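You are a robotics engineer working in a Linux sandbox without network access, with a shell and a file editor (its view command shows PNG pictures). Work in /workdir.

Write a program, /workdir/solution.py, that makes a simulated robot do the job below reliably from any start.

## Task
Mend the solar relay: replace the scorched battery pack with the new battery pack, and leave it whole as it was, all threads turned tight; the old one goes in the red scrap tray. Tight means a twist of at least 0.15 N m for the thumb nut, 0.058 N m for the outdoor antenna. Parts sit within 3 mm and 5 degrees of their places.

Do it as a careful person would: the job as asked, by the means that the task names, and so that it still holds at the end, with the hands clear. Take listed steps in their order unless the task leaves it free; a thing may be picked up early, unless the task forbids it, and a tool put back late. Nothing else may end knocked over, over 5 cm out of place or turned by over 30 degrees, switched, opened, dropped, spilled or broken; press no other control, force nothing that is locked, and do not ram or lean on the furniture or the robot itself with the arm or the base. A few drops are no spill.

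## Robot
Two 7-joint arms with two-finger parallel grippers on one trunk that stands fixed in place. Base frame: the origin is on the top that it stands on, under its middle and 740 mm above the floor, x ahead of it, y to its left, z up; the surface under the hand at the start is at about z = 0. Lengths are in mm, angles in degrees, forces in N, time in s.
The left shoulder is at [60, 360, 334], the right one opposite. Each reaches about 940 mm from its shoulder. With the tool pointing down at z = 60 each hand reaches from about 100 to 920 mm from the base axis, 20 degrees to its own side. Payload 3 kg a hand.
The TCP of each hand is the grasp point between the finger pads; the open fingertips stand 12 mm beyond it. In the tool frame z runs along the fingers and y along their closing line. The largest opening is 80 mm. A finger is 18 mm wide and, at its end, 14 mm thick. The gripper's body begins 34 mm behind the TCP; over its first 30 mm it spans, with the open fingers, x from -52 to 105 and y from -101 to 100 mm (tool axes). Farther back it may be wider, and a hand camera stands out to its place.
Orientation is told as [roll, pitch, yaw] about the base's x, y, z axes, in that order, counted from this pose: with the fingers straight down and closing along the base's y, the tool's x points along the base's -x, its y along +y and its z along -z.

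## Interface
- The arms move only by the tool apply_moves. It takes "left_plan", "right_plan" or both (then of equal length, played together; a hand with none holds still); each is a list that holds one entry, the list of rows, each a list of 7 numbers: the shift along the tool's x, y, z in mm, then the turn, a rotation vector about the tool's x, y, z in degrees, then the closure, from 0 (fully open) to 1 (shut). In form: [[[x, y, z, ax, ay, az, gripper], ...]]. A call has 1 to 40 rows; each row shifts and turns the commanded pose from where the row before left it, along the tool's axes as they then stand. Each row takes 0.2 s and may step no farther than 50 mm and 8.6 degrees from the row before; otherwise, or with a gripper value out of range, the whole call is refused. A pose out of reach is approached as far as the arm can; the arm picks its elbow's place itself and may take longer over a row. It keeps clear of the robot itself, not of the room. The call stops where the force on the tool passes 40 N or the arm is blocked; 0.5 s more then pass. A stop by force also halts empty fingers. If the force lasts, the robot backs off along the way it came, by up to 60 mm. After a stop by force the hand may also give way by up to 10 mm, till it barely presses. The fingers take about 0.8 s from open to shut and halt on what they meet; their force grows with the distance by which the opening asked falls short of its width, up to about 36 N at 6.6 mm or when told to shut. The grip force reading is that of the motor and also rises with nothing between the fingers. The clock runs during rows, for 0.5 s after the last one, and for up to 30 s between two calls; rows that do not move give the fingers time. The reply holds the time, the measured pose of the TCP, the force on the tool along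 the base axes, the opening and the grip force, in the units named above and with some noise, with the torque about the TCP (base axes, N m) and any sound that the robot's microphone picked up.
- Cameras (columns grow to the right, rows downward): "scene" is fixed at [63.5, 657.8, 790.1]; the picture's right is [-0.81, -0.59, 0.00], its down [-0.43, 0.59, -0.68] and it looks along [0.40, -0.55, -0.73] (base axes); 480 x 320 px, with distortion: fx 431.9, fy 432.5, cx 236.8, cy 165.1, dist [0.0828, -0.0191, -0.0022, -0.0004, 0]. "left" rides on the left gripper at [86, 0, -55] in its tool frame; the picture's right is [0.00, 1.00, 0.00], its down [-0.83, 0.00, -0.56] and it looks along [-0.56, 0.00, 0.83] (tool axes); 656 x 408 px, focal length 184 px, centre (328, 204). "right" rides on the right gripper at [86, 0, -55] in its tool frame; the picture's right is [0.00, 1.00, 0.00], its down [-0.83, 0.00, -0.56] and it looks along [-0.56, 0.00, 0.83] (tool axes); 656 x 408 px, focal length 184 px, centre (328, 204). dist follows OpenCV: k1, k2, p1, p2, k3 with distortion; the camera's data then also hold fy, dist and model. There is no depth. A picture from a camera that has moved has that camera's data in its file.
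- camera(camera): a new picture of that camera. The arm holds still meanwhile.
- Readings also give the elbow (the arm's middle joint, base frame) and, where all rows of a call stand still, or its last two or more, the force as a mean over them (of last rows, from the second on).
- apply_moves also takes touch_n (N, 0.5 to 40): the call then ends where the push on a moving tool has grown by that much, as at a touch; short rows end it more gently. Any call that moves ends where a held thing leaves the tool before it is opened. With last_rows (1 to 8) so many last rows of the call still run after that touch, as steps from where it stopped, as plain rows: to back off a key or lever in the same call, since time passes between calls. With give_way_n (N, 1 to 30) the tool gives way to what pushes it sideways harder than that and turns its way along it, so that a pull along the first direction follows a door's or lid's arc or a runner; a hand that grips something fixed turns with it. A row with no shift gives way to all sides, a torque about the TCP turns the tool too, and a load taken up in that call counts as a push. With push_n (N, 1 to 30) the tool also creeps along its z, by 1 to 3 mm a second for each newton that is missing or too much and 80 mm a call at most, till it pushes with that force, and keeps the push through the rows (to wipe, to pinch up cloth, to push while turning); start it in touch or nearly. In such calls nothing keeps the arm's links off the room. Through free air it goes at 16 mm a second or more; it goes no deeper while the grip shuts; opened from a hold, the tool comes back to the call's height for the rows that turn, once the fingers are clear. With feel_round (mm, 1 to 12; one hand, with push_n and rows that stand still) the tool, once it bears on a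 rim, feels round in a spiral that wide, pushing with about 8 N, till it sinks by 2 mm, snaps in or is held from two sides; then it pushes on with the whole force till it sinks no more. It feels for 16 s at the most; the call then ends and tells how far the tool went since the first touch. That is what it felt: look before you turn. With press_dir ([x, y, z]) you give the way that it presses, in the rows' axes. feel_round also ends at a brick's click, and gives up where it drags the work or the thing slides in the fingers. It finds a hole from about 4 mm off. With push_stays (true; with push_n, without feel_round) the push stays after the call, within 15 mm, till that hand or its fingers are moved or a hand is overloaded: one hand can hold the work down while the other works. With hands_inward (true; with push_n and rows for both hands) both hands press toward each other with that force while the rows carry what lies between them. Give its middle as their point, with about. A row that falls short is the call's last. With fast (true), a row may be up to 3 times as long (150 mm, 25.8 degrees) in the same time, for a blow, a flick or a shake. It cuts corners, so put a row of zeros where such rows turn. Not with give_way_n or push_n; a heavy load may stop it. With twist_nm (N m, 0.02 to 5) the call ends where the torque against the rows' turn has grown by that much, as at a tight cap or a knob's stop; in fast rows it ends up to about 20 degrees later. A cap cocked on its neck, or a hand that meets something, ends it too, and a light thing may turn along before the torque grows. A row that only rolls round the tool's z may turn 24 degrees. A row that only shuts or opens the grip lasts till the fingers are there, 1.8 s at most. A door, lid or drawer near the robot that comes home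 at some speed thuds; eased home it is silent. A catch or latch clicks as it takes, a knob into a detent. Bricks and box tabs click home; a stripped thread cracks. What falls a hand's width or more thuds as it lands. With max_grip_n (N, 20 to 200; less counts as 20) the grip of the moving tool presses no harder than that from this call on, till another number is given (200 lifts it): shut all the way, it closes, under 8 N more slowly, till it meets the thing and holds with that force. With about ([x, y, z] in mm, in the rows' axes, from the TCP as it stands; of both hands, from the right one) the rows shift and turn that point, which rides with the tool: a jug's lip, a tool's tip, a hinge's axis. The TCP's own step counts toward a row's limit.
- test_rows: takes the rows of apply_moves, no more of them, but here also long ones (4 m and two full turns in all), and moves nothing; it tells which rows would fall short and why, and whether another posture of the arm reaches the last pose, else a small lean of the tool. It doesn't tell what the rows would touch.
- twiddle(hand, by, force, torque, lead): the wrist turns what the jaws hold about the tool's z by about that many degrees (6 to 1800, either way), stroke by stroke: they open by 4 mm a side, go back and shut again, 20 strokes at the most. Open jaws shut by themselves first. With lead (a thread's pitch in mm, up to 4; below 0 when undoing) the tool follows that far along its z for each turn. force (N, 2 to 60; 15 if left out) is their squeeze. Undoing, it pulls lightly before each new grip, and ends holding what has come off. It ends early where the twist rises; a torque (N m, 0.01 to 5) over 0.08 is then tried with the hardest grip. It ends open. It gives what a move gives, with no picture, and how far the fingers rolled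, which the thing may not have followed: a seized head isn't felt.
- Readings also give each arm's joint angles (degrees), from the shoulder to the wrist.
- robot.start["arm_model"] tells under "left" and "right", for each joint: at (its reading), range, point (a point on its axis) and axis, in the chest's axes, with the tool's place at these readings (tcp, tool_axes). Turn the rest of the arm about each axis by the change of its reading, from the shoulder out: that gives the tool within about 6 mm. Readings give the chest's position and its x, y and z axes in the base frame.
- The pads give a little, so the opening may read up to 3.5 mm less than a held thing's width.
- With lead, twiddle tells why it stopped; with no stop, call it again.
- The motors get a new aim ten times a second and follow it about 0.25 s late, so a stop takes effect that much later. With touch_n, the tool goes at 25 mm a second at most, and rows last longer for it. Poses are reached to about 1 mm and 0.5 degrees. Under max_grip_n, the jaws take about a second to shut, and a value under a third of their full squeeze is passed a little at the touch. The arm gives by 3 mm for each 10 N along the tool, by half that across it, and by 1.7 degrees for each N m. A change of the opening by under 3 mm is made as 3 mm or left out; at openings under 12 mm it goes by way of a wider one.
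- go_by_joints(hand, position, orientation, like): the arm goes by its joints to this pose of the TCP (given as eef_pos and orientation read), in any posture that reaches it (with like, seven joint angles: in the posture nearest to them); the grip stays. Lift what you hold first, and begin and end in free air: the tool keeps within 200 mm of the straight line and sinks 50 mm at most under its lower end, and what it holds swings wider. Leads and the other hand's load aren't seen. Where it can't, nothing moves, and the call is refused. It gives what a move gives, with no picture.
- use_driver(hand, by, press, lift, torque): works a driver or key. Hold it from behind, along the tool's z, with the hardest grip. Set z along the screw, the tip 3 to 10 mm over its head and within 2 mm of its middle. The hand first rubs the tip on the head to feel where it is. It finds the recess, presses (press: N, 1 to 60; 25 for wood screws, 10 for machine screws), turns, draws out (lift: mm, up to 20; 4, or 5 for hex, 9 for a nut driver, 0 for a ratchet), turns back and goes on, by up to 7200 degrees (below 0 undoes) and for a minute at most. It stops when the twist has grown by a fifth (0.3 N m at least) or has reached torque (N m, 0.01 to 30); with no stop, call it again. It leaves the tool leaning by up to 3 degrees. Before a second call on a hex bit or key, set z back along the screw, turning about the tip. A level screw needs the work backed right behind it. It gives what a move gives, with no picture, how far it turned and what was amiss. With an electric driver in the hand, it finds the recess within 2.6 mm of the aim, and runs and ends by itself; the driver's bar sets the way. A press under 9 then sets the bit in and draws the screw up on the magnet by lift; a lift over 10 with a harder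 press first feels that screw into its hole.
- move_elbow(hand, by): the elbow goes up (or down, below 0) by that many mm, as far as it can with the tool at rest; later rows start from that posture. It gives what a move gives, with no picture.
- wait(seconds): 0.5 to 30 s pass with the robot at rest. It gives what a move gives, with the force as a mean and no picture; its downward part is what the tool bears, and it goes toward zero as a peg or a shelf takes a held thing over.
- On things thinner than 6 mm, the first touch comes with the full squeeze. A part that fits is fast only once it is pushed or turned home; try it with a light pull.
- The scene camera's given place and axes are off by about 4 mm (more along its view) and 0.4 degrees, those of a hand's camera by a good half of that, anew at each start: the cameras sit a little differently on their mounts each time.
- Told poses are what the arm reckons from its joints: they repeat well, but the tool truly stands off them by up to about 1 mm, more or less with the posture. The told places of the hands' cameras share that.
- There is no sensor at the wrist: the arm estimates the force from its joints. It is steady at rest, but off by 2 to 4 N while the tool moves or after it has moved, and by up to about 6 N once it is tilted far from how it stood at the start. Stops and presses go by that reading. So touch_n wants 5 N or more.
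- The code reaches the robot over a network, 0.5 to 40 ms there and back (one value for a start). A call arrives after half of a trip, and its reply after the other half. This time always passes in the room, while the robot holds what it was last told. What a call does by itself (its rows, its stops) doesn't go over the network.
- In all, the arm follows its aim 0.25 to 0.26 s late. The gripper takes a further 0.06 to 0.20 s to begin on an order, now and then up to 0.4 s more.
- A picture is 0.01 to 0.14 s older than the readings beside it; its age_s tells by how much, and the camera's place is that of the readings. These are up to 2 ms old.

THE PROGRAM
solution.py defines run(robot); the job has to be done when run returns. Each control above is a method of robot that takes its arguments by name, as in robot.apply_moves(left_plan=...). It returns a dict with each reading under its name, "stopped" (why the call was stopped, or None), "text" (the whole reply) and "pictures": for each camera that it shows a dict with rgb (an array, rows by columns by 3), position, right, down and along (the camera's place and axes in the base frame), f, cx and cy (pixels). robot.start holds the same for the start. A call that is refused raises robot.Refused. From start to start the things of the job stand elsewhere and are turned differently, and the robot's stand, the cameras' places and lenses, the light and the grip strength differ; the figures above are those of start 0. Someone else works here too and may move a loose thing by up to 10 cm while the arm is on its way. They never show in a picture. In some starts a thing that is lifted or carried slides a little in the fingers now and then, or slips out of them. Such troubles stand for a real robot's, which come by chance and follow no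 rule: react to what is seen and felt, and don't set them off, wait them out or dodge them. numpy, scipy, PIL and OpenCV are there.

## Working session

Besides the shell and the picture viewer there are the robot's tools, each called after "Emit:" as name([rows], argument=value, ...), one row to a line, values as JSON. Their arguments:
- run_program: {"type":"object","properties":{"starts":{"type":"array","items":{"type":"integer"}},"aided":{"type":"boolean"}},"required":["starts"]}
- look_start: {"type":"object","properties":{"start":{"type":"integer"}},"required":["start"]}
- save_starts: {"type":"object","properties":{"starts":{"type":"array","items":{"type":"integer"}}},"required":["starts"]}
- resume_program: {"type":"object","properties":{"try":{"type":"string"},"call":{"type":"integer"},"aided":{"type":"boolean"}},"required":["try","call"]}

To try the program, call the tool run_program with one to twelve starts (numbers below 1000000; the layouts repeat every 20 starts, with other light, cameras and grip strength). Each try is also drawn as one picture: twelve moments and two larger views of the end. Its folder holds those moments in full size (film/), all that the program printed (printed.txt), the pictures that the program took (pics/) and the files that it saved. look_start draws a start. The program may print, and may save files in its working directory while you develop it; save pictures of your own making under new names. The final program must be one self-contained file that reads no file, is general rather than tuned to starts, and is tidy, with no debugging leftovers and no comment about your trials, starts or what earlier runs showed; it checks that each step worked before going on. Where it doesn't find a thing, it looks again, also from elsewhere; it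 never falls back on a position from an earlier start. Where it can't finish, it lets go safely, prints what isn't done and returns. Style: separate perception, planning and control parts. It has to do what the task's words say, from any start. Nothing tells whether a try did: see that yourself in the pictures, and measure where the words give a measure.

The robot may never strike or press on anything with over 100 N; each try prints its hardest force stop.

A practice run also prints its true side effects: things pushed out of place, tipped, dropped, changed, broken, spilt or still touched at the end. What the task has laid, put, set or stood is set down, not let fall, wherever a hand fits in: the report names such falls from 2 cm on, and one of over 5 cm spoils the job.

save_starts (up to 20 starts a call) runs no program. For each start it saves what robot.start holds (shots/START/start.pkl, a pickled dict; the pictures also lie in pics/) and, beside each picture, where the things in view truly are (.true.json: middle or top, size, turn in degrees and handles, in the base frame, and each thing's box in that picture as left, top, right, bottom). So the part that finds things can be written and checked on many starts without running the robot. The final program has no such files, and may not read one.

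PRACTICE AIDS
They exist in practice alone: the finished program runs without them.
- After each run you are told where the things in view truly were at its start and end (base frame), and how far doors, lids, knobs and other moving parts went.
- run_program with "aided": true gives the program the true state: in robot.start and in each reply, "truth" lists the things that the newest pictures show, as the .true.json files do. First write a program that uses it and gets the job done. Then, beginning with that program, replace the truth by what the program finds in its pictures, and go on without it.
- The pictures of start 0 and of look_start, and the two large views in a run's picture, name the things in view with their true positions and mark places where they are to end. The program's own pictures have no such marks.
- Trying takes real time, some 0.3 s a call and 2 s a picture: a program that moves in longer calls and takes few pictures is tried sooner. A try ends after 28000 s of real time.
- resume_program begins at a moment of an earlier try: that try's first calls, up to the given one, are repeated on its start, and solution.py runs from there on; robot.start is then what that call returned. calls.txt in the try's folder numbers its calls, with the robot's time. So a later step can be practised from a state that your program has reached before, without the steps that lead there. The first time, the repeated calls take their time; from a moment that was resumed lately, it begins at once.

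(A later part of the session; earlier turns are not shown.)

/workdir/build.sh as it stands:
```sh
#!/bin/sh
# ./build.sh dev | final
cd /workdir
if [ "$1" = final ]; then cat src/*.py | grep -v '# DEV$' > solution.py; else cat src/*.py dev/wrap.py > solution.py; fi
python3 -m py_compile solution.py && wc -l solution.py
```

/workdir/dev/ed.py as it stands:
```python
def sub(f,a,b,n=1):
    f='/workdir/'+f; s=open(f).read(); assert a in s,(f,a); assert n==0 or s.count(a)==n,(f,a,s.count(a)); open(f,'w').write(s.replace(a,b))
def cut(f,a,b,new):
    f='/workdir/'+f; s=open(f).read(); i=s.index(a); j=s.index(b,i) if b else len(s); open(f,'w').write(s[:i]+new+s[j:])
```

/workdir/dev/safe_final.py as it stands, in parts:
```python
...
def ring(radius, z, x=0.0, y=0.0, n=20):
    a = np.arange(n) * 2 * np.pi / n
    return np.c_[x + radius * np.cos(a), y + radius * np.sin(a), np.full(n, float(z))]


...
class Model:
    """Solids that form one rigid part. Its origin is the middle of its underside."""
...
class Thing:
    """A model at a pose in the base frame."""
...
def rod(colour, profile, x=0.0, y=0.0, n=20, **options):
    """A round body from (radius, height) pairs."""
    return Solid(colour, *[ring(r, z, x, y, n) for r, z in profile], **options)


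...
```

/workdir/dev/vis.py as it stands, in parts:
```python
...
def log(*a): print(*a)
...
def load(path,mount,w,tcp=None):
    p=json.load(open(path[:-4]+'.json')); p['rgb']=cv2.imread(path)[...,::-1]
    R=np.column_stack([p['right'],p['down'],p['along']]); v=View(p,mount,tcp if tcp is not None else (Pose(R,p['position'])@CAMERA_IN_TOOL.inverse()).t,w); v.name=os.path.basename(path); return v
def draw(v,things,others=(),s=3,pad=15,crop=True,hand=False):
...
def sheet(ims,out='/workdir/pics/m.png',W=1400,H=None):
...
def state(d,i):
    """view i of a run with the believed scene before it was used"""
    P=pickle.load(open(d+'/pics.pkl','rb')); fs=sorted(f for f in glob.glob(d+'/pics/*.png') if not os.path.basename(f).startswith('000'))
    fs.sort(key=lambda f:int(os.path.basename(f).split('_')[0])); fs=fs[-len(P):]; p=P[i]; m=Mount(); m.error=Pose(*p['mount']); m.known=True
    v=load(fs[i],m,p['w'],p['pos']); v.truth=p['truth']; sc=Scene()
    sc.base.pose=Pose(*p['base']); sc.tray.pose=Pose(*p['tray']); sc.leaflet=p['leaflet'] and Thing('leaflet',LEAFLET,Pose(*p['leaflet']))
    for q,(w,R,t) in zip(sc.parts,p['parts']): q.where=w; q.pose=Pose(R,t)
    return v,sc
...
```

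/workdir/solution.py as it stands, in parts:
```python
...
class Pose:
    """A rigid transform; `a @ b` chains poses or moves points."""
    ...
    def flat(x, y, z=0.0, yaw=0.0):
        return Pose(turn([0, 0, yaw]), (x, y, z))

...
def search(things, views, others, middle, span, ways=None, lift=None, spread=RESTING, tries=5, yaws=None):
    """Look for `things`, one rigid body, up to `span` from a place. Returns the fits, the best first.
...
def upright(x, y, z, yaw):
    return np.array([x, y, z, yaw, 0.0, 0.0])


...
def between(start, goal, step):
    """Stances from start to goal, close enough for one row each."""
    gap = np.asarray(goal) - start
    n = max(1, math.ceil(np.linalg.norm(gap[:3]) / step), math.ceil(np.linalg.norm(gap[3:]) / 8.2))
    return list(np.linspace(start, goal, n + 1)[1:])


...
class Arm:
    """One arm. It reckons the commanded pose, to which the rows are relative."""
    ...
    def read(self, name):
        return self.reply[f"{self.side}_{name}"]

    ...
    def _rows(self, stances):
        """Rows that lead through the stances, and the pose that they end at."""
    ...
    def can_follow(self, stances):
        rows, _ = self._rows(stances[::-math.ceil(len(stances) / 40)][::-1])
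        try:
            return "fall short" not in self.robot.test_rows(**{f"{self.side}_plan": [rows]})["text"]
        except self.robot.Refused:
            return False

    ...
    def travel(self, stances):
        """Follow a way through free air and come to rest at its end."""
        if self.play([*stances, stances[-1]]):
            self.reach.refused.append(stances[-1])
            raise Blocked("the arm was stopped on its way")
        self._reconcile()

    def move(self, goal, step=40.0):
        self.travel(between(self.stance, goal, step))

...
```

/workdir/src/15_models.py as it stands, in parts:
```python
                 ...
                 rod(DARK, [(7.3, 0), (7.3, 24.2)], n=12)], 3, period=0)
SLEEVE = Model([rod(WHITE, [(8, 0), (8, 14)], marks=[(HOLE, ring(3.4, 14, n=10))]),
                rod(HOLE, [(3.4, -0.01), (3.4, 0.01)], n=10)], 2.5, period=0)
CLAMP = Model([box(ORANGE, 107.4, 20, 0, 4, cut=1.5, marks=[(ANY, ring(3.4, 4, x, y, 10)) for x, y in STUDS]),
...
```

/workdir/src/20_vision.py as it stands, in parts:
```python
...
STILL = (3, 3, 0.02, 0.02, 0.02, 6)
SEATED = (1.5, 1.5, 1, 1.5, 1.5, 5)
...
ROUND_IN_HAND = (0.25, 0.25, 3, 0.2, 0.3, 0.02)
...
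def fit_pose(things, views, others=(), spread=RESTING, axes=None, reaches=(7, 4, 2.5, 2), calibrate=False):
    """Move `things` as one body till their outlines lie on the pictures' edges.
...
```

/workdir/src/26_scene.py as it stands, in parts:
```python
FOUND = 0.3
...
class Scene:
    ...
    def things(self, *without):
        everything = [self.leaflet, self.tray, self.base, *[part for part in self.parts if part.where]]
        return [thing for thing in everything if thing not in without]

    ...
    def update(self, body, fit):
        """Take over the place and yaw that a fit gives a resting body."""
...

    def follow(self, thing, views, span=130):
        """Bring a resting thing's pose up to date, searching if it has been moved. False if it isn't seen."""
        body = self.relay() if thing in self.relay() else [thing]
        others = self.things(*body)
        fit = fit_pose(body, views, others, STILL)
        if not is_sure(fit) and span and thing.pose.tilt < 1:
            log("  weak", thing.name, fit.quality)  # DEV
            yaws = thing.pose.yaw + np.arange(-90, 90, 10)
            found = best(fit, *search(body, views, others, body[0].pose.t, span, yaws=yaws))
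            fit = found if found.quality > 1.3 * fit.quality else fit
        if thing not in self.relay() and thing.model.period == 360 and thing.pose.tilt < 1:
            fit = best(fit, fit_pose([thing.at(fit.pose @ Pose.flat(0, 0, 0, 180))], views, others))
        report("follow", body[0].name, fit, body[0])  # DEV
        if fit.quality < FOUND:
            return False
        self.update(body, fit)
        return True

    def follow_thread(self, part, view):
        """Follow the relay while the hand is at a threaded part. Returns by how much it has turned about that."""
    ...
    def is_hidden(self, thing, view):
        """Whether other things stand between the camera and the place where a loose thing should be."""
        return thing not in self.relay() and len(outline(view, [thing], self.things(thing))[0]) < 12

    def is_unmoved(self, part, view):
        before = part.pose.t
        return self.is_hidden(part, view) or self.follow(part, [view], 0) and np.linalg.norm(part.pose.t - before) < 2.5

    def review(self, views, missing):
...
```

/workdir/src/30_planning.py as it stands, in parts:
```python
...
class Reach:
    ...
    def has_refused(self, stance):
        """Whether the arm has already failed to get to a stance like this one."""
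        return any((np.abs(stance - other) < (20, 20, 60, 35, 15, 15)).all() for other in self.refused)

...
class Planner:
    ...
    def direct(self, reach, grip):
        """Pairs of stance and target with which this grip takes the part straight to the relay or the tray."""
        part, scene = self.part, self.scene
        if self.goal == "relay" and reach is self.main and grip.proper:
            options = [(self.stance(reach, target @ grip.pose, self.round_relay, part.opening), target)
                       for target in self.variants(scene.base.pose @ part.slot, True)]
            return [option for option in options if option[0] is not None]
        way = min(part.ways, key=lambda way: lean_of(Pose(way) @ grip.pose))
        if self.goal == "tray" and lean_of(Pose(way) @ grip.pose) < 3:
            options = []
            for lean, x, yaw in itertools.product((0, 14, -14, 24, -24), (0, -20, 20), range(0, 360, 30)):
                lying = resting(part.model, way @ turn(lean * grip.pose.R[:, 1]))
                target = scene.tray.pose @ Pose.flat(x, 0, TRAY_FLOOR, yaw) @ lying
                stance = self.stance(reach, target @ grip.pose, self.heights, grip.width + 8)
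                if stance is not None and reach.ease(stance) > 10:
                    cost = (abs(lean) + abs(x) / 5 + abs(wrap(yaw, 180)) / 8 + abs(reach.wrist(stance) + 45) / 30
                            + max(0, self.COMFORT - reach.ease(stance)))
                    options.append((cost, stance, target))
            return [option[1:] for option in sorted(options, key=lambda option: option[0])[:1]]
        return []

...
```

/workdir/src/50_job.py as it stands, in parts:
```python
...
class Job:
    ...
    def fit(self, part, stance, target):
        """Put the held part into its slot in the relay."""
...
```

```bash
cd /workdir; cat src/*.py | grep -v '# DEV$' > solution.py; cat >> solution.py <<'E'


def run(robot):
    import re
    L, R = Arm(robot, "left"), Arm(robot, "right")
    L.opening = 0
    L.move(upright(300, -150, 160, -140))
    tray = Pose.flat(227, -377, 0, -103)
    def ok(goal):
        mid = np.r_[300, -250, goal[2:]]
        st = between(L.stance, mid, 60) + between(mid, goal, 30)
        rows, _ = L._rows(st)
        t = robot.test_rows(left_plan=[rows])["text"]
        m = re.search(r"fall short: row ([\d, ]+)", t)
        if not m: return "  ok"
        rs = [int(x) for x in m[1].replace(",", " ").split()]
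        return " end" if len(st) in rs else " way"
    for name, rest in (("as is", None), ("b-80", (140, -810, 380, -80)), ("b-100", (-20, -800, 380, -100)), ("b-60 far", (400, -900, 300, -60)), ("b-20", (480, -520, 420, -20))):
        if rest is not None:
            st = between(R.stance, upright(*rest), 40)
            print(name, R.can_follow(st))
            if name in ("b-60 far", "b-100") and False: continue
            try: R.travel(st)
            except Blocked: print("blocked")
        print(name, R.read("joint angles"), R.read("elbow"))
        for yaw in (-193, -163, -133):
            line = ""
            for lean in (0, -14, -24):
                line += f" | lean {lean}:" + "".join(ok(np.array([231, -375, z, yaw, 0, lean])) for z in (35, 80, 120, 160))
            print("  yaw", yaw, line)
        if name == "as is": break
    for x, y in ((231, -375), (235, -355), (250, -375), (250, -355)):
        print(x, y)
        for yaw in (-193, -163, -133, -103, -43, -13, 17):
            line = ""
            for lean in (0, 14, 24):
                s = -1 if yaw < -100 else 1
                line += f" | lean {lean}:" + "".join(ok(np.array([x, y, z, yaw, 0, s * lean])) for z in (35, 80, 120, 160))
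            print("  yaw", yaw, line)
E
python3 - <<'E'
import pickle
s=pickle.load(open('/workdir/shots/7/start.pkl','rb'))
for j in s['arm_model']['right']['joints'] if 'joints' in s['arm_model']['right'] else s['arm_model']['right'].items(): print(j)
E
```

```text
('at', [-15.36, -17.61, 0.53, 142.24, 0.25, 55.35, -14.91])
('range', [[-164.0, 164.0], [-99.0, 99.0], [-164.0, 164.0], [6.0, 174.0], [-164.0, 164.0], [-33.0, 179.0], [-209.0, 119.0]])
('point', [[60.0, -360.0, 0.0], [60.0, -360.0, 0.0], [-32.2, -334.7, 301.2], [43.8, -354.8, 326.2], [394.4, -448.2, 175.9], [394.4, -448.2, 175.9], [479.5, -470.9, 68.9]])
('axis', [[0.0, 0.0, 1.0], [0.2649, 0.9643, 0.0], [-0.2918, 0.0802, 0.9531], [0.2563, 0.9666, -0.0028], [0.795, -0.2125, -0.5682], [0.2587, 0.9659, 0.0008], [0.0005, 0.0007, -1.0]])
('slides', [False, False, False, False, False, False, False])
('tcp', [479.6, -470.8, -31.1])
('tool_axes', [[-1.0, 0.0014, -0.0005], [0.0014, 1.0, 0.0007], [0.0005, 0.0007, -1.0]])
```

Emit:
resume_program(try="049_start2107", call=261)

```text
start 2107: the program ran to its end; ended at 408 s after 373 calls; force stops 0; side effects: re pack old is still touched; picture: runs/050_start2107/film.png
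truly, at the start (base frame, mm): relay base middle [262.0, -135.0, 38.0], turned -112.0 degrees; solar cover middle [262.0, -135.0, 47.0], turned -112.0 degrees; new battery pack middle [338.0, 163.0, 10.0], turned 31.0 degrees; thumb nut middle [279.0, -94.0, 75.0], turned -112.0 degrees; thumb nut middle [246.0, -176.0, 75.0], turned -112.0 degrees; outdoor antenna middle [312.0, -80.0, 115.0], turned -112.0 degrees; red scrap tray top [227.0, -377.0, 4.0], turned -103.0 degrees; leaflet middle [559.0, -13.0, 133.0], turned -90.0 degrees; red scrap tray middle [227.0, -377.0, 12.0], turned -103.0 degrees
truly, at the end (base frame, mm): relay base middle [263.0, -134.0, 38.0], turned -112.0 degrees; battery clamp middle [172.0, 36.0, 8.0], turned -160.0 degrees; radio board middle [380.0, 84.0, 6.0], turned 0.0 degrees; solar cover middle [380.0, 436.0, 37.0], turned -100.0 degrees; new battery pack middle [338.0, 163.0, 10.0], turned 31.0 degrees; red scrap tray middle [227.0, -377.0, 12.0], turned -103.0 degrees; leaflet middle [559.0, -13.0, 133.0], turned -90.0 degrees
 end
  yaw -163  | lean 0:  ok end end end | lean 14:  ok end end end | lean 24:  ok  ok  ok  ok
  yaw -133  | lean 0: end end end end | lean 14:  ok  ok end end | lean 24:  ok  ok  ok  ok
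  yaw -103  | lean 0: end end end end | lean 14: end end end end | lean 24: end end end  ok
  yaw -43  | lean 0: end end end end | lean 14: end end end end | lean 24: end end end end
  yaw -13  | lean 0: end end end end | lean 14: end end end end | lean 24: end end end end
  yaw 17  | lean 0: end end end end | lean 14: end end end end | lean 24:  ok  ok end end
235 -355
  yaw -193  | lean 0:  ok end end end | lean 14:  ok end end end | lean 24:  ok  ok end  ok
  yaw -163  | lean 0:  ok end end end | lean 14:  ok  ok end end | lean 24:  ok  ok  ok  ok
  yaw -133  | lean 0:  ok end end end | lean 14:  ok  ok  ok  ok | lean 24:  ok  ok  ok  ok
  yaw -103  | lean 0: end end end end | lean 14: end end end end | lean 24: end end end  ok
  yaw -43  | lean 0:  ok end end end | lean 14: end end end end | lean 24: end end end end
  yaw -13  | lean 0: end end end end | lean 14: end end end end | lean 24: end end end end
  yaw 17  | lean 0: end end end end | lean 14: end end end end | lean 24:  ok  ok  ok  ok
250 -375
  yaw -193  | lean 0:  ok end end end | lean 14:  ok end end end | lean 24:  ok end end end
  yaw -163  | lean 0:  ok end end end | lean 14:  ok  ok end end | lean 24:  ok  ok  ok  ok
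  yaw -133  | lean 0:  ok end end end | lean 14:  ok  ok  ok end | lean 24:  ok  ok  ok  ok
  yaw -103  | lean 0: end end end end | lean 14: end end  ok end | lean 24: end end  ok  ok
  yaw -43  | lean 0:  ok end end end | lean 14: end end end end | lean 24: end end end end
  yaw -13  | lean 0: end end end end | lean 14: end end end end | lean 24:  ok end end end
  yaw 17  | lean 0: end end end end | lean 14:  ok end end end | lean 24:  ok  ok  ok  ok
250 -355
  yaw -193  | lean 0:  ok end end end | lean 14:  ok end end end | lean 24:  ok  ok  ok  ok
  yaw -163  | lean 0:  ok end end end | lean 14:  ok  ok  ok  ok | lean 24:  ok  ok  ok  ok
  yaw -133  | lean 0:  ok end end end | lean 14:  ok  ok  ok  ok | lean 24:  ok  ok  ok  ok
  yaw -103  | lean 0: end end end end | lean 14: end end  ok  ok | lean 24: end end  ok  ok
  yaw -43  | lean 0:  ok end end end | lean 14: end end end end | lean 24: end end end end
  yaw -13  | lean 0: end end end end | lean 14: end end end end | lean 24:  ok  ok end  ok
  yaw 17  | lean 0: end end end end | lean 14: end  ok end end | lean 24:  ok  ok  ok  ok
```

View /workdir/runs/049_start2107/film/11_423s.png

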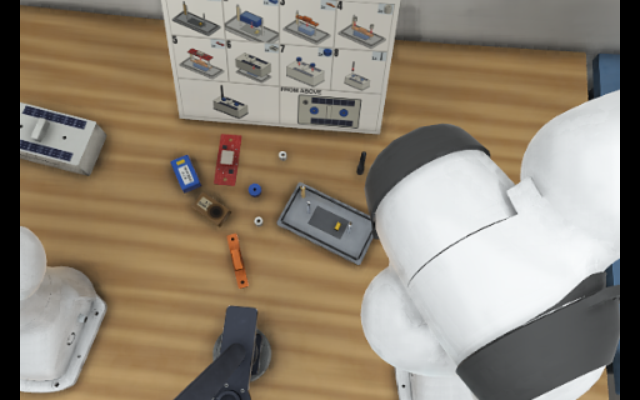

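```bash
cd /workdir; cat > /tmp/e.py <<'E'
exec(open('/workdir/dev/ed.py').read())
sub('src/30_planning.py','(20, 20, 60, 35, 15, 15)','(20, 20, 60, 35, 7, 7)')
sub('src/30_planning.py','''            for lean, x, yaw in itertools.product((0, 14, -14, 24, -24), (0, -20, 20), range(0, 360, 30)):
''','''            for lean, x, yaw in itertools.product((0, 14, -14, 24, -24, 32, -32), (0, -20, 20), range(0, 360, 30)):
''')
E
python3 /tmp/e.py; for s in 2106 2108; do grep -v gap runs/049_start$s/log.txt | grep -B9 -A12 "was not gripped" | cut -c1-200; done;  grep -v gap runs/049_start2108/log.txt | grep "plan\|=====\|short\|RETRY" | grep -B3 -A6 "short" | cut -c1-220 | head -50
```

```text
#312 test 
#313 ap r 471.7 460.1 84.5 59.3 | 0.0 0.0 -179.8 F 1.3 0.6 -0.9 T -0.02 w 28.1 J 29 -112
#314 pic 62
   follow sleeve q 0.7 e 0.84 n 100 moved [0.1, -0.6, 0.0] 1.1 tilt 0.0
#315 ap r 472.7 460.1 84.5 59.5 | 0.0 0.1 -179.9 F 1.4 0.7 -0.9 T -0.03 w 28.1 J 29 -112
#316 ap r 475.1 460.1 83.5 14.7 | 0.0 0.1 -179.9 F 0.5 0.3 1.7 T 0.09 w 28.1 J 25 -110 touch=7
#317 pic 63
   follow sleeve q 0.29 e 0.43 n 100 moved [-0.2, -0.1, 0.0] 0.5 tilt 0.0
#318 ap r 476.5 460.3 83.9 59.3 | 0.0 0.1 -179.9 F 2.3 0.3 0.7 T 0.06 w 28.1 J 29 -112
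RETRY the sleeve was not gripped
  plan pick table True [460.0, 84.0, 14.5, 180.0, -0.0, 0.0] 0 15.1
#319 test 
#320 ap r 478.3 459.7 83.9 59.6 | 0.0 0.1 -179.8 F 1.1 1.6 0.1 T 0.0 w 28.1 J 28 -112
#321 pic 64
   follow sleeve q 0.81 e 0.94 n 100 moved [-0.1, 0.2, 0.0] 0.7 tilt 0.0
#322 ap r 479.4 459.6 84.0 59.5 | 0.0 0.1 -179.9 F 1.0 1.6 0.1 T 0.0 w 28.1 J 28 -112
#323 ap r 481.7 460.2 84.3 14.6 | 0.0 0.0 -179.8 F 1.4 0.2 0.3 T 0.12 w 28.1 J 25 -110 touch=7
#324 pic 65
   follow sleeve q 0.32 e 0.49 n 100 moved [-0.4, -0.1, 0.0] 0.8 tilt 0.0
#325 ap r 482.9 460.1 84.3 14.4 | 0.0 0.1 -179.9 F 1.44 0.16 0.29 T 0.11 w 14.8 J 25 -110
  plan put relay [354.8, 104.0, 48.5, 227.7, -0.0, 0.0] 0.0
#326 test 
#350 test 
#351 ap r 496.4 267.9 243.9 58.6 | 0.1 0.0 -150.0 F 1.1 -1.3 2.4 T 0.14 w 28.3 J 16 -128
#352 pic 66
   follow sleeve q 0.79 e 0.94 n 100 moved [-0.1, 0.1, 0.0] -0.5 tilt 0.0
#353 ap r 497.4 267.8 244.1 59.5 | 0.1 0.0 -150.1 F 0.7 -1.1 2.3 T 0.09 w 28.3 J 16 -128
#354 ap r 500.0 268.4 244.5 14.7 | 0.1 0.0 -150.1 F -0.3 -1.3 0.8 T 0.01 w 28.3 J 15 -126 touch=7
#355 pic 67
   follow sleeve q 0.25 e 0.36 n 100 moved [0.2, 0.2, 0.0] -0.2 tilt 0.0
#356 ap r 501.6 268.3 244.3 59.5 | 0.1 0.0 -150.1 F 0.6 -0.9 0.9 T -0.08 w 28.3 J 17 -127
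RETRY the sleeve was not gripped
  plan pick table True [268.0, 244.4, 14.5, 210.0, -0.0, 0.0] 0 15.1
#357 test 
#358 ap r 503.4 268.0 244.5 59.5 | 0.1 0.0 -150.1 F 1.2 -0.9 -0.6 T 0.04 w 28.3 J 17 -127
#359 pic 68
   follow sleeve q 0.74 e 0.84 n 100 moved [0.4, 0.1, 0.0] 0.9 tilt 0.0
#360 ap r 504.4 268.1 244.5 59.6 | 0.1 0.0 -150.1 F 1.2 -0.8 -0.6 T 0.03 w 28.3 J 17 -127
#361 ap r 506.9 268.4 244.7 14.3 | 0.1 0.0 -150.1 F -0.8 -2.0 -0.1 T 0.16 w 28.3 J 14 -127 touch=7
#362 pic 69
   follow sleeve q 0.23 e 0.33 n 100 moved [-0.4, 0.3, 0.0] 0.0 tilt 0.0
#363 ap r 508.5 268.3 244.4 59.3 | 0.1 0.0 -150.1 F 0.1 -0.3 -0.6 T -0.05 w 28.3 J 17 -128
RETRY the sleeve was not gripped
  plan pick table True [268.4, 244.5, 14.5, 210.0, -0.0, 0.0] 0 15.1
#364 test 
#365 ap r 510.3 268.3 244.8 59.3 | 0.1 0.0 -150.1 F -0.4 -1.4 0.7 T 0.05 w 28.3 J 16 -128
#366 pic 70
   follow sleeve q 0.75 e 0.94 n 100 moved [-0.4, 0.3, 0.0] -1.5 tilt 0.0
#367 ap r 511.2 267.9 245.2 59.2 | 0.1 0.0 -150.1 F -0.5 -1.2 0.8 T -0.02 w 28.3 J 16 -128
#368 ap r 513.8 268.5 245.1 14.8 | 0.1 0.0 -150.1 F 1.1 -1.6 0.7 T 0.02 w 28.3 J 15 -127 touch=7
#369 pic 71
   follow sleeve q 0.25 e 0.38 n 100 moved [0.0, 0.0, -0.0] -1.2 tilt 0.0
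#370 ap r 515.4 268.2 245.1 59.1 | 0.1 0.0 -150.1 F 1.2 -0.1 0.1 T 0.09 w 28.3 J 17 -127
RETRY the sleeve was not gripped
  plan pick table True [268.0, 244.9, 14.5, 210.0, -0.0, 0.0] 0 15.1
#371 test 
#372 ap r 517.2 268.4 244.6 59.6 | 0.1 0.0 -150.1 F 0.9 -1.0 0.4 T 0.13 w 28.3 J 17 -128
#373 pic 72
   follow sleeve q 0.72 e 0.91 n 100 moved [0.0, -0.3, 0.0] -1.3 tilt 0.0
#374 ap r 518.1 268.4 244.6 59.7 | 0.1 0.0 -150.1 F 1.1 -1.2 0.4 T 0.13 w 28.3 J 17 -128
#375 ap r 520.7 268.1 244.7 14.8 | 0.1 0.0 -150.1 F 0.4 -1.0 -1.2 T -0.05 w 28.3 J 15 -126 touch=7
#376 pic 73
   follow sleeve q 0.25 e 0.36 n 100 moved [0.1, 0.0, -0.0] -0.2 tilt 0.0
#377 ap r 522.2 267.5 244.9 59.5 | 0.1 0.0 -150.1 F 1.0 -1.9 0.5 T 0.03 w 28.3 J 18 -127
RETRY the sleeve was not gripped
  plan pick table True [268.0, 244.6, 14.5, 210.0, -0.0, 0.0] 0 15.1
#378 test 
#379 ap r 524.1 267.8 244.6 59.9 | 0.1 0.0 -150.1 F 0.9 -2.0 0.7 T -0.05 w 28.3 J 17 -127
#380 pic 74
   follow sleeve q 0.64 e 0.75 n 100 moved [-0.2, -0.1, 0.0] 1.1 tilt 0.0
#381 ap r 525.0 267.8 244.6 59.9 | 0.1 0.0 -150.1 F 0.9 -2.0 0.7 T -0.06 w 28.3 J 17 -127
#382 ap r 527.6 267.5 244.6 14.9 | 0.1 0.0 -150.1 F 0.8 -1.4 1.9 T 0.06 w 28.3 J 15 -127 touch=7
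#383 pic 75
   follow sleeve q 0.29 e 0.41 n 100 moved [-0.1, -0.0, 0.0] -0.2 tilt 0.0
#384 ap r 529.2 267.8 244.4 59.3 | 0.1 0.0 -150.1 F 0.7 -0.9 1.2 T 0.06 w 28.3 J 17 -127
RETRY the sleeve was not gripped
  plan pick table True [267.9, 244.5, 14.5, 210.0, -0.0, 0.0] 0 15.1
#385 test 
#386 ap r 531.0 267.6 244.4 59.2 | 0.1 0.0 -150.1 F 0.4 -0.3 0.6 T 0.05 w 28.3 J 17 -128
#387 pic 76
   follow sleeve q 0.75 e 0.84 n 100 moved [0.3, 0.1, 0.0] 1.3 tilt 0.0
#388 ap r 532.0 267.6 244.4 59.3 | 0.1 0.0 -150.1 F 0.5 -0.2 0.6 T 0.03 w 28.3 J 17 -128
#389 ap r 534.5 267.9 244.7 14.8 | 0.1 0.0 -150.1 F 1.2 -0.5 1.7 T -0.01 w 28.3 J 15 -126 touch=7
#390 pic 77
   follow sleeve q 0.24 e 0.35 n 100 moved [-0.2, -0.1, 0.0] 0.4 tilt 0.0
#391 ap r 536.1 267.8 244.8 60.1 | 0.1 0.0 -150.1 F 1.2 -1.8 0.7 T 0.0 w 28.3 J 17 -127
RETRY the sleeve was not gripped
  plan pick table True [268.1, 244.6, 14.5, 210.0, -0.0, 0.0] 0 15.1
#392 test 
#393 ap r 537.9 268.6 244.2 59.2 | -0.3 -0.1 -150.1 F 1.1 -1.2 0.6 T 0.08 w 28.3 J 17 -128
#394 pic 78
   follow sleeve q 0.75 e 0.91 n 100 moved [0.0, -0.1, 0.0] -0.9 tilt 0.0
#395 ap r 538.9 268.8 244.2 59.4 | -0.3 -0.1 -150.1 F 1.2 -1.2 0.5 T 0.09 w 28.3 J 17 -128
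#396 ap r 541.4 268.0 244.4 15.1 | -0.3 -0.1 -150.1 F 1.3 -1.5 -0.4 T 0.13 w 28.3 J 16 -126 touch=7
#397 pic 79
   follow sleeve q 0.25 e 0.36 n 100 moved [-0.3, 0.0, 0.0] -0.1 tilt 0.0
#398 ap r 543.0 268.2 244.1 59.6 | -0.3 -0.1 -150.1 F -0.5 -1.6 1.2 T -0.01 w 28.3 J 16 -128
RETRY the sleeve was not gripped
  plan pick table True [268.2, 244.5, 14.5, 210.0, -0.0, 0.0] 0 15.1
#399 test 
#400 ap r 544.8 268.1 244.5 59.3 | -0.3 -0.1 -150.1 F 0.2 -1.9 2.2 T 0.04 w 28.3 J 18 -127
#401 pic 80
   follow sleeve q 0.72 e 0.78 n 100 moved [-0.2, -0.1, 0.0] -0.0 tilt 0.0
#402 ap r 545.8 268.5 244.6 59.6 | -0.3 -0.1 -150.1 F 0.4 -1.8 2.4 T 0.06 w 28.3 J 18 -127
#403 ap r 548.3 268.3 244.9 15.1 | 0.2 0.0 -149.7 F 0.5 -0.4 1.2 T 0.1 w 28.3 J 15 -127 touch=7
#404 pic 81
   follow sleeve q 0.28 e 0.41 n 100 moved [-0.1, 0.3, 0.0] 0.8 tilt 0.0
#405 ap r 549.9 268.5 244.6 59.6 | 0.2 0.0 -149.7 F 0.9 -2.1 1.5 T 0.12 w 28.3 J 17 -128
RETRY the sleeve was not gripped
  plan pick table True [268.0, 244.4, 14.5, 210.0, -0.0, 0.0] 0 15.1
#406 test 
#407 ap r 551.7 268.4 244.6 60.1 | 0.2 0.0 -149.7 F 0.5 -1.1 1.6 T 0.06 w 28.3 J 17 -128
#408 pic 82
   follow sleeve q 0.74 e 0.91 n 100 moved [0.4, 0.3, 0.0] -0.5 tilt 0.0
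#409 ap r 552.7 268.4 244.8 59.8 | 0.2 0.0 -149.7 F 0.7 -1.4 1.4 T 0.11 w 28.3 J 17 -128
#410 ap r 555.0 268.1 244.5 14.8 | 0.2 0.0 -149.6 F 0.3 -0.8 1.0 T 0.06 w 28.3 J 15 -127 touch=7
#411 pic 83
   follow sleeve q 0.25 e 0.35 n 100 moved [-0.4, -0.2, 0.0] 1.1 tilt 0.0
#412 ap r 556.4 268.4 244.7 59.8 | 0.1 0.0 -149.7 F 0.8 -0.9 1.2 T 0.05 w 28.3 J 17 -127
RETRY the sleeve was not gripped
  plan pick table True [268.3, 244.7, 14.5, 210.0, -0.0, 0.0] 0 15.1
#413 test 
#414 ap r 558.2 268.2 244.2 59.4 | 0.1 0.2 -150.1 F 0.9 -1.2 0.8 T 0.01 w 28.3 J 17 -127
#415 pic 84
   follow sleeve q 0.72 e 0.88 n 100 moved [-0.1, -0.2, 0.0] -0.9 tilt 0.0
#416 ap r 559.2 268.4 244.3 59.6 | 0.1 0.2 -150.1 F 0.8 -1.2 0.8 T 0.03 w 28.3 J 17 -127
#417 ap r 561.7 268.2 244.2 14.8 | 0.1 0.2 -150.1 F 0.9 0.0 1.8 T 0.2 w 28.3 J 15 -126 touch=7
#418 pic 85
   follow sleeve q 0.25 e 0.35 n 100 moved [-0.1, 0.1, 0.0] 0.6 tilt 0.0
#419 ap r 563.3 268.0 244.8 59.5 | 0.1 0.2 -150.1 F 1.8 -0.8 0.4 T 0.02 w 28.3 J 18 -127
RETRY the sleeve was not gripped
  plan pick table True [268.3, 244.5, 14.5, 210.0, -0.0, 0.0] 0 15.1
#420 test 
#421 ap r 565.1 268.7 244.4 59.4 | 0.1 0.2 -150.1 F 0.0 -1.8 1.3 T 0.12 w 28.3 J 17 -127
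#422 pic 86
   follow sleeve q 0.77 e 0.97 n 100 moved [0.2, 0.1, 0.0] -0.7 tilt 0.0
#423 ap r 566.1 268.6 244.5 59.6 | 0.1 0.2 -150.1 F 0.0 -1.9 1.3 T 0.1 w 28.3 J 17 -127
#424 ap r 568.6 268.3 244.5 14.9 | -0.3 -0.1 -150.1 F 0.1 -2.7 1.4 T 0.0 w 28.3 J 16 -126 touch=7
#425 pic 87
   follow sleeve q 0.23 e 0.33 n 100 moved [-0.5, -0.1, 0.0] -1.1 tilt 0.0
#426 ap r 570.3 268.1 244.7 60.0 | -0.4 0.0 -150.1 F 1.3 -1.7 0.7 T -0.09 w 28.3 J 18 -127
RETRY the sleeve was not gripped
  plan pick table True [268.4, 244.6, 14.5, 210.0, -0.0, 0.0] 0 15.1
#427 test 
#428 ap r 572.1 268.4 244.8 59.2 | -0.3 -0.1 -150.1 F -0.3 -1.5 1.0 T -0.04 w 28.3 J 18 -127
#429 pic 88
   follow sleeve q 0.84 e 0.94 n 100 moved [-0.1, 0.1, 0.0] 0.1 tilt 0.0
#430 ap r 573.1 268.5 244.8 59.3 | -0.4 -0.1 -150.1 F -0.3 -1.5 0.9 T -0.04 w 28.3 J 18 -127
#431 ap r 575.6 267.7 245.1 14.6 | 0.0 0.0 -149.9 F -0.3 -1.7 1.9 T 0.09 w 28.3 J 16 -126 touch=7
#432 pic 89
   follow sleeve q 0.4 e 0.54 n 100 moved [-0.5, 0.0, 0.0] 0.9 tilt 0.0
#433 ap r 576.8 267.7 245.0 14.6 | 0.0 0.0 -149.9 F -0.31 -1.7 1.86 T 0.09 w 15.1 J 16 -126
  plan put relay [388.9, 120.5, 48.5, 110.2, -0.0, 0.0] 0.0
#434 test 
  plan put tray [362.1, -110.7, 27.4, 73.7, -0.0, 0.0] 0.0
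===== 10 new pack relay call 263 t 396
  plan pick table True [304.8, 365.4, 23.4, 140.0, -0.0, 0.0] 0 37.4
#264 test right hand would fall short: row 19 (row 19: the arm would meet the other arm; short by 11.0 mm and 1.0 degrees; another posture of the arm reaches the last pose)
#265 test right hand would fall short: row 23 (row 23: the arm would meet the other arm; short by 11.0 mm and 0.0 degrees; another posture of the arm reaches the last pose)
#266 test right hand would fall short: row 23 (row 23: the arm would meet the other arm; short by 10.0 mm and 1.0 degrees; another posture of the arm reaches the last pose)
#267 test right hand would fall short: row 24 (row 24: the arm would meet the other arm; short by 11.0 mm and 1.0 degrees; another posture of the arm reaches the last pose)
#268 test right hand would fall short: row 19 (row 19: the arm would meet the other arm; short by 11.0 mm and 1.0 degrees; another posture of the arm reaches the last pose)
#271 test right hand would fall short: row 13 (row 13: the arm would meet the other arm; short by 11.0 mm and 1.0 degrees; another posture of the arm reaches the last pose)
#272 test right hand would fall short: row 13 (row 13: the arm would meet the other arm; short by 11.0 mm and 1.0 degrees; another posture of the arm reaches the last pose)
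#273 test right hand would fall short: row 17 (row 17: the arm would meet the other arm; short by 11.0 mm and 1.0 degrees; another posture of the arm reaches the last pose)
#274 test right hand would fall short: row 17 (row 17: the arm would meet the other arm; short by 10.0 mm and 1.0 degrees; another posture of the arm reaches the last pose)
#275 test right hand would fall short: row 20 (row 20: the arm would meet the other arm; short by 21.0 mm and 1.0 degrees; another posture of the arm reaches the last pose)
RETRY the arm finds no way
  plan pick table True [304.4, 365.0, 15.5, 50.0, -0.0, -6.0] 233.0 67.6
#276 test right hand would fall short: row 13 (row 13: the arm would meet the other arm; short by 22.0 mm and 2.0 degrees; another posture of the arm reaches the last pose)
#277 test right hand would fall short: row 13 (row 13: the arm would meet the other arm; short by 11.0 mm and 1.0 degrees; another posture of the arm reaches the last pose)
#278 test right hand would fall short: row 23 (row 23: the arm would meet the other arm; short by 22.0 mm and 1.0 degrees; another posture of the arm reaches the last pose)
#279 test right hand would fall short: row 23 (row 23: the arm would meet the other arm; short by 20.0 mm and 1.0 degrees; another posture of the arm reaches the last pose)
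#280 test right hand would fall short: row 26 (row 26: the arm would meet the other arm; short by 20.0 mm and 1.0 degrees; another posture of the arm reaches the last pose)
#283 test right hand would fall short: row 13 (row 13: the arm would meet the other arm; short by 22.0 mm and 2.0 degrees; another posture of the arm reaches the last pose)
#284 test right hand would fall short: row 13 (row 13: the arm would meet the other arm; short by 11.0 mm and 1.0 degrees; another posture of the arm reaches the last pose)
#285 test right hand would fall short: row 23 (row 23: the arm would meet the other arm; short by 22.0 mm and 1.0 degrees; another posture of the arm reaches the last pose)
#286 test right hand would fall short: row 23 (row 23: the arm would meet the other arm; short by 20.0 mm and 1.0 degrees; another posture of the arm reaches the last pose)
#287 test right hand would fall short: row 26 (row 26: the arm would meet the other arm; short by 20.0 mm and 1.0 degrees; another posture of the arm reaches the last pose)
RETRY the arm finds no way
  plan pick table True [306.8, 363.7, 18.1, 140.0, -0.0, -18.0] 251.0 37.4
  plan put table [574.0, -157.7, 18.1, 140.0, -0.0, -18.0] 0.0
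  plan pick table True [572.5, -156.4, 23.4, -39.7, -0.0, 0.0] 0 37.4
  plan put relay [385.7, 166.0, 33.4, 95.2, -0.0, 0.0] 0.0
===== 11 clamp relay call 319 t 455
```

```bash
cd /workdir; cat > /tmp/a.py <<'E'
exec(open('/workdir/dev/vis.py').read())
ims=[]
for d,i in (('runs/049_start2108',67),('runs/049_start2108',89),('runs/049_start2106',63),('runs/049_start2100',62),('runs/049_start2101',65)):
    v,sc=state(d,i); c=min([p for p in sc.parts if p.name=='sleeve'],key=lambda p:np.linalg.norm(p.centre-v.hand.pose.t))
    f=fit_pose([c],[v],sc.things(c),STILL); print(i,f.quality,f.edges,f.area)
    ims.append(draw(v,f.things,sc.things(c),s=6,pad=22))
sheet(ims,W=1400)
E
python3 /tmp/a.py
```

```text
67 0.24565856398028227 0.35714285714285715 0.6878439791447903
89 0.39820577187323897 0.5405405405405406 0.7366806779654921
63 0.28778913010180707 0.43243243243243246 0.6655123633604288
62 0.791959771464681 0.9117647058823529 0.8686010396709405
65 0.5570049816879055 0.6666666666666666 0.8355074725318583
```

View /workdir/pics/m.png

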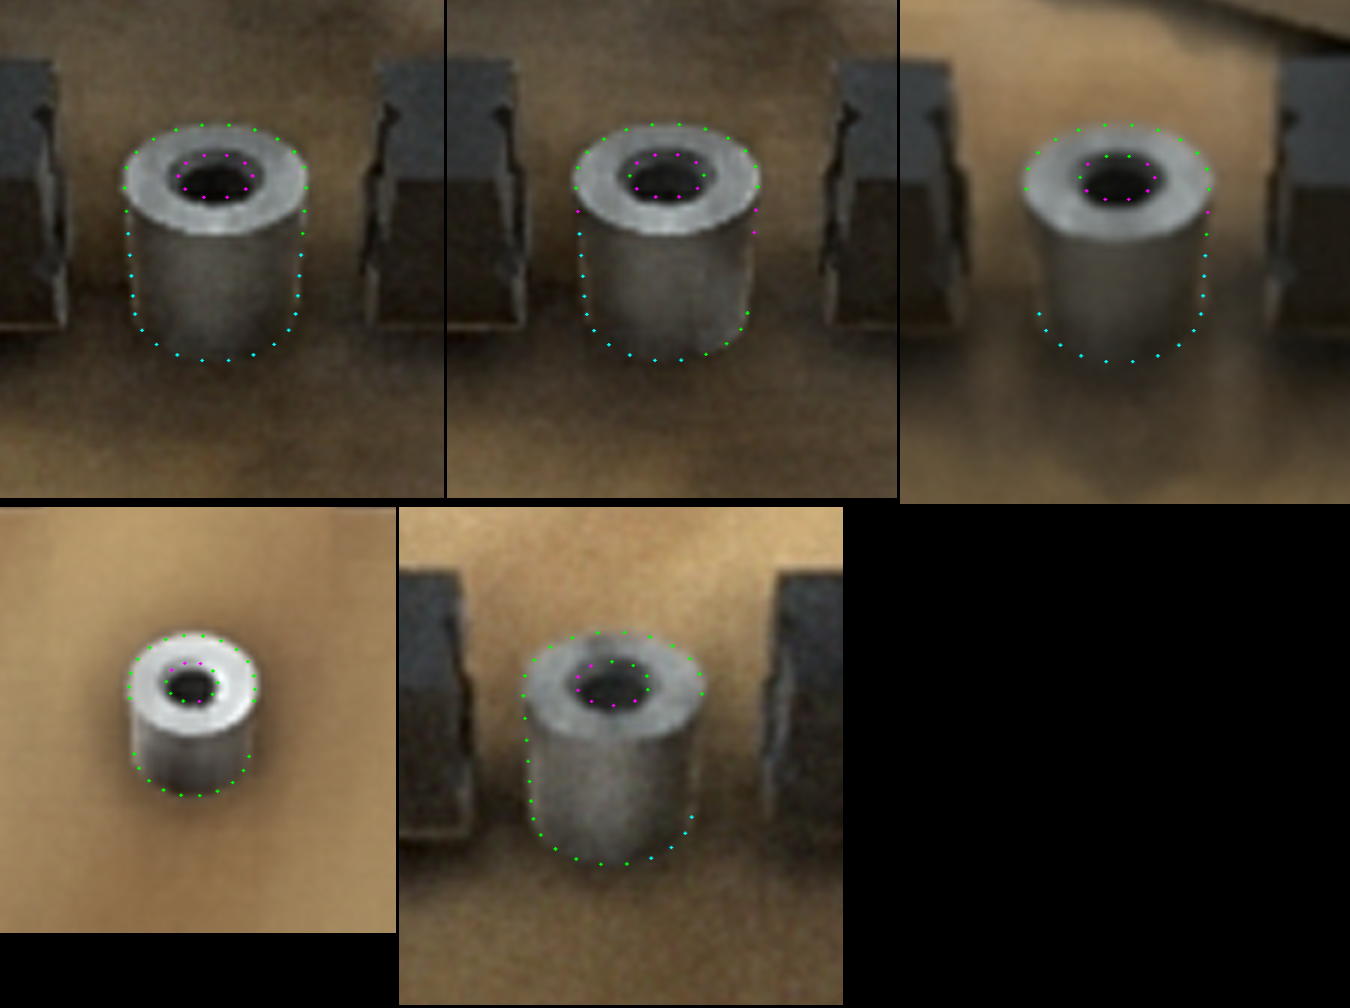

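```bash
cd /workdir; cat > /tmp/a.py <<'E'
exec(open('/workdir/dev/vis.py').read())
import re,collections
cases=[]
for d in sorted(glob.glob('/workdir/runs/04[79]_start*'))[::2]:
    L=[l for l in open(d+'/log.txt') if 'gap' not in l and 'weak' not in l]; n=0
    for k,l in enumerate(L):
        m=re.match(r'#\d+ pic (\d+)',l)
        if not m: continue
        for kk in (1,2):
            mm=re.match(r'\s+(follow|held|seated) sleeve q',L[k+kk])
            if mm and n<14:
                v,sc=state(d,int(m[1])); c=min([p for p in sc.parts if p.name=='sleeve'],key=lambda p:np.linalg.norm(p.centre-v.hand.pose.t))
                kind=mm[1]+(' close' if mm[1]=='follow' and v.hand.pose.t[2]<30 else ''); cases.append((kind,v,sc,c)); n+=1
for r in (3.4,3.7,4.0,4.2,4.4):
    M=Model([rod(WHITE, [(8, 0), (8, 14)], marks=[(HOLE, ring(r, 14, n=10))]), rod(HOLE, [(r, -0.01), (r, 0.01)], n=10)], 2.5, period=0)
    S=collections.defaultdict(list)
    for kind,v,sc,c in cases:
        t=Thing('s',M,c.pose)
        f=fit_pose([t],[v],sc.things(c),*{'held':(ROUND_IN_HAND,v.hand.pose.R),'seated':(SEATED,)}.get(kind,(STILL,)))
        S[kind].append(f.quality)
    print(r,*[f'{k} n{len(q)} min {min(q):.2f} p20 {np.percentile(q,20):.2f} med {np.median(q):.2f} |' for k,q in sorted(S.items())])
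E
python3 /tmp/a.py
```

```text
3.4 follow n42 min 0.71 p20 0.79 med 0.85 | follow close n20 min 0.32 p20 0.48 med 0.56 | held n49 min 0.30 p20 0.52 med 0.60 | seated n18 min 0.73 p20 0.77 med 0.82 |
3.7 follow n42 min 0.68 p20 0.81 med 0.84 | follow close n20 min 0.30 p20 0.51 med 0.61 | held n49 min 0.42 p20 0.57 med 0.63 | seated n18 min 0.68 p20 0.73 med 0.78 |
4.0 follow n42 min 0.59 p20 0.78 med 0.82 | follow close n20 min 0.39 p20 0.61 med 0.69 | held n49 min 0.52 p20 0.59 med 0.65 | seated n18 min 0.63 p20 0.69 med 0.74 |
4.2 follow n42 min 0.60 p20 0.77 med 0.81 | follow close n20 min 0.40 p20 0.56 med 0.69 | held n49 min 0.54 p20 0.61 med 0.68 | seated n18 min 0.58 p20 0.66 med 0.71 |
4.4 follow n42 min 0.59 p20 0.74 med 0.79 | follow close n20 min 0.38 p20 0.53 med 0.69 | held n49 min 0.50 p20 0.57 med 0.64 | seated n18 min 0.60 p20 0.65 med 0.70 |
```

```bash
cd /workdir; cat > /tmp/e.py <<'E'
exec(open('/workdir/dev/ed.py').read())
sub('src/15_models.py','''marks=[(HOLE, ring(3.4, 14, n=10))]),
                rod(HOLE, [(3.4, -0.01), (3.4, 0.01)], n=10)]''','''marks=[(HOLE, ring(3.9, 14, n=10))]),
                rod(HOLE, [(3.9, -0.01), (3.9, 0.01)], n=10)]''')
sub('src/26_scene.py','''    def follow(self, thing, views, span=130):''','''    def follow(self, thing, views, span=130, least=FOUND):''')
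sub('src/26_scene.py','''        if fit.quality < FOUND:
            return False
        self.update(body, fit)
        return True

    def follow_thread''','''        if fit.quality < least:
            return False
        self.update(body, fit)
        return True

    def follow_thread''')
sub('src/26_scene.py','''        before = part.pose.t
        return self.is_hidden(part, view) or self.follow(part, [view], 0) and np.linalg.norm(part.pose.t - before) < 2.5
''','''        """Whether a part between the open jaws, where it shows poorly in their shadow, is still as believed."""
        before = part.pose.t
        seen = self.is_hidden(part, view) or self.follow(part, [view], 0, FOUND / 2)
        return seen and np.linalg.norm(part.pose.t - before) < 2.5
''')
E
python3 /tmp/e.py; ./build.sh dev
```

```text
2316 solution.py
```

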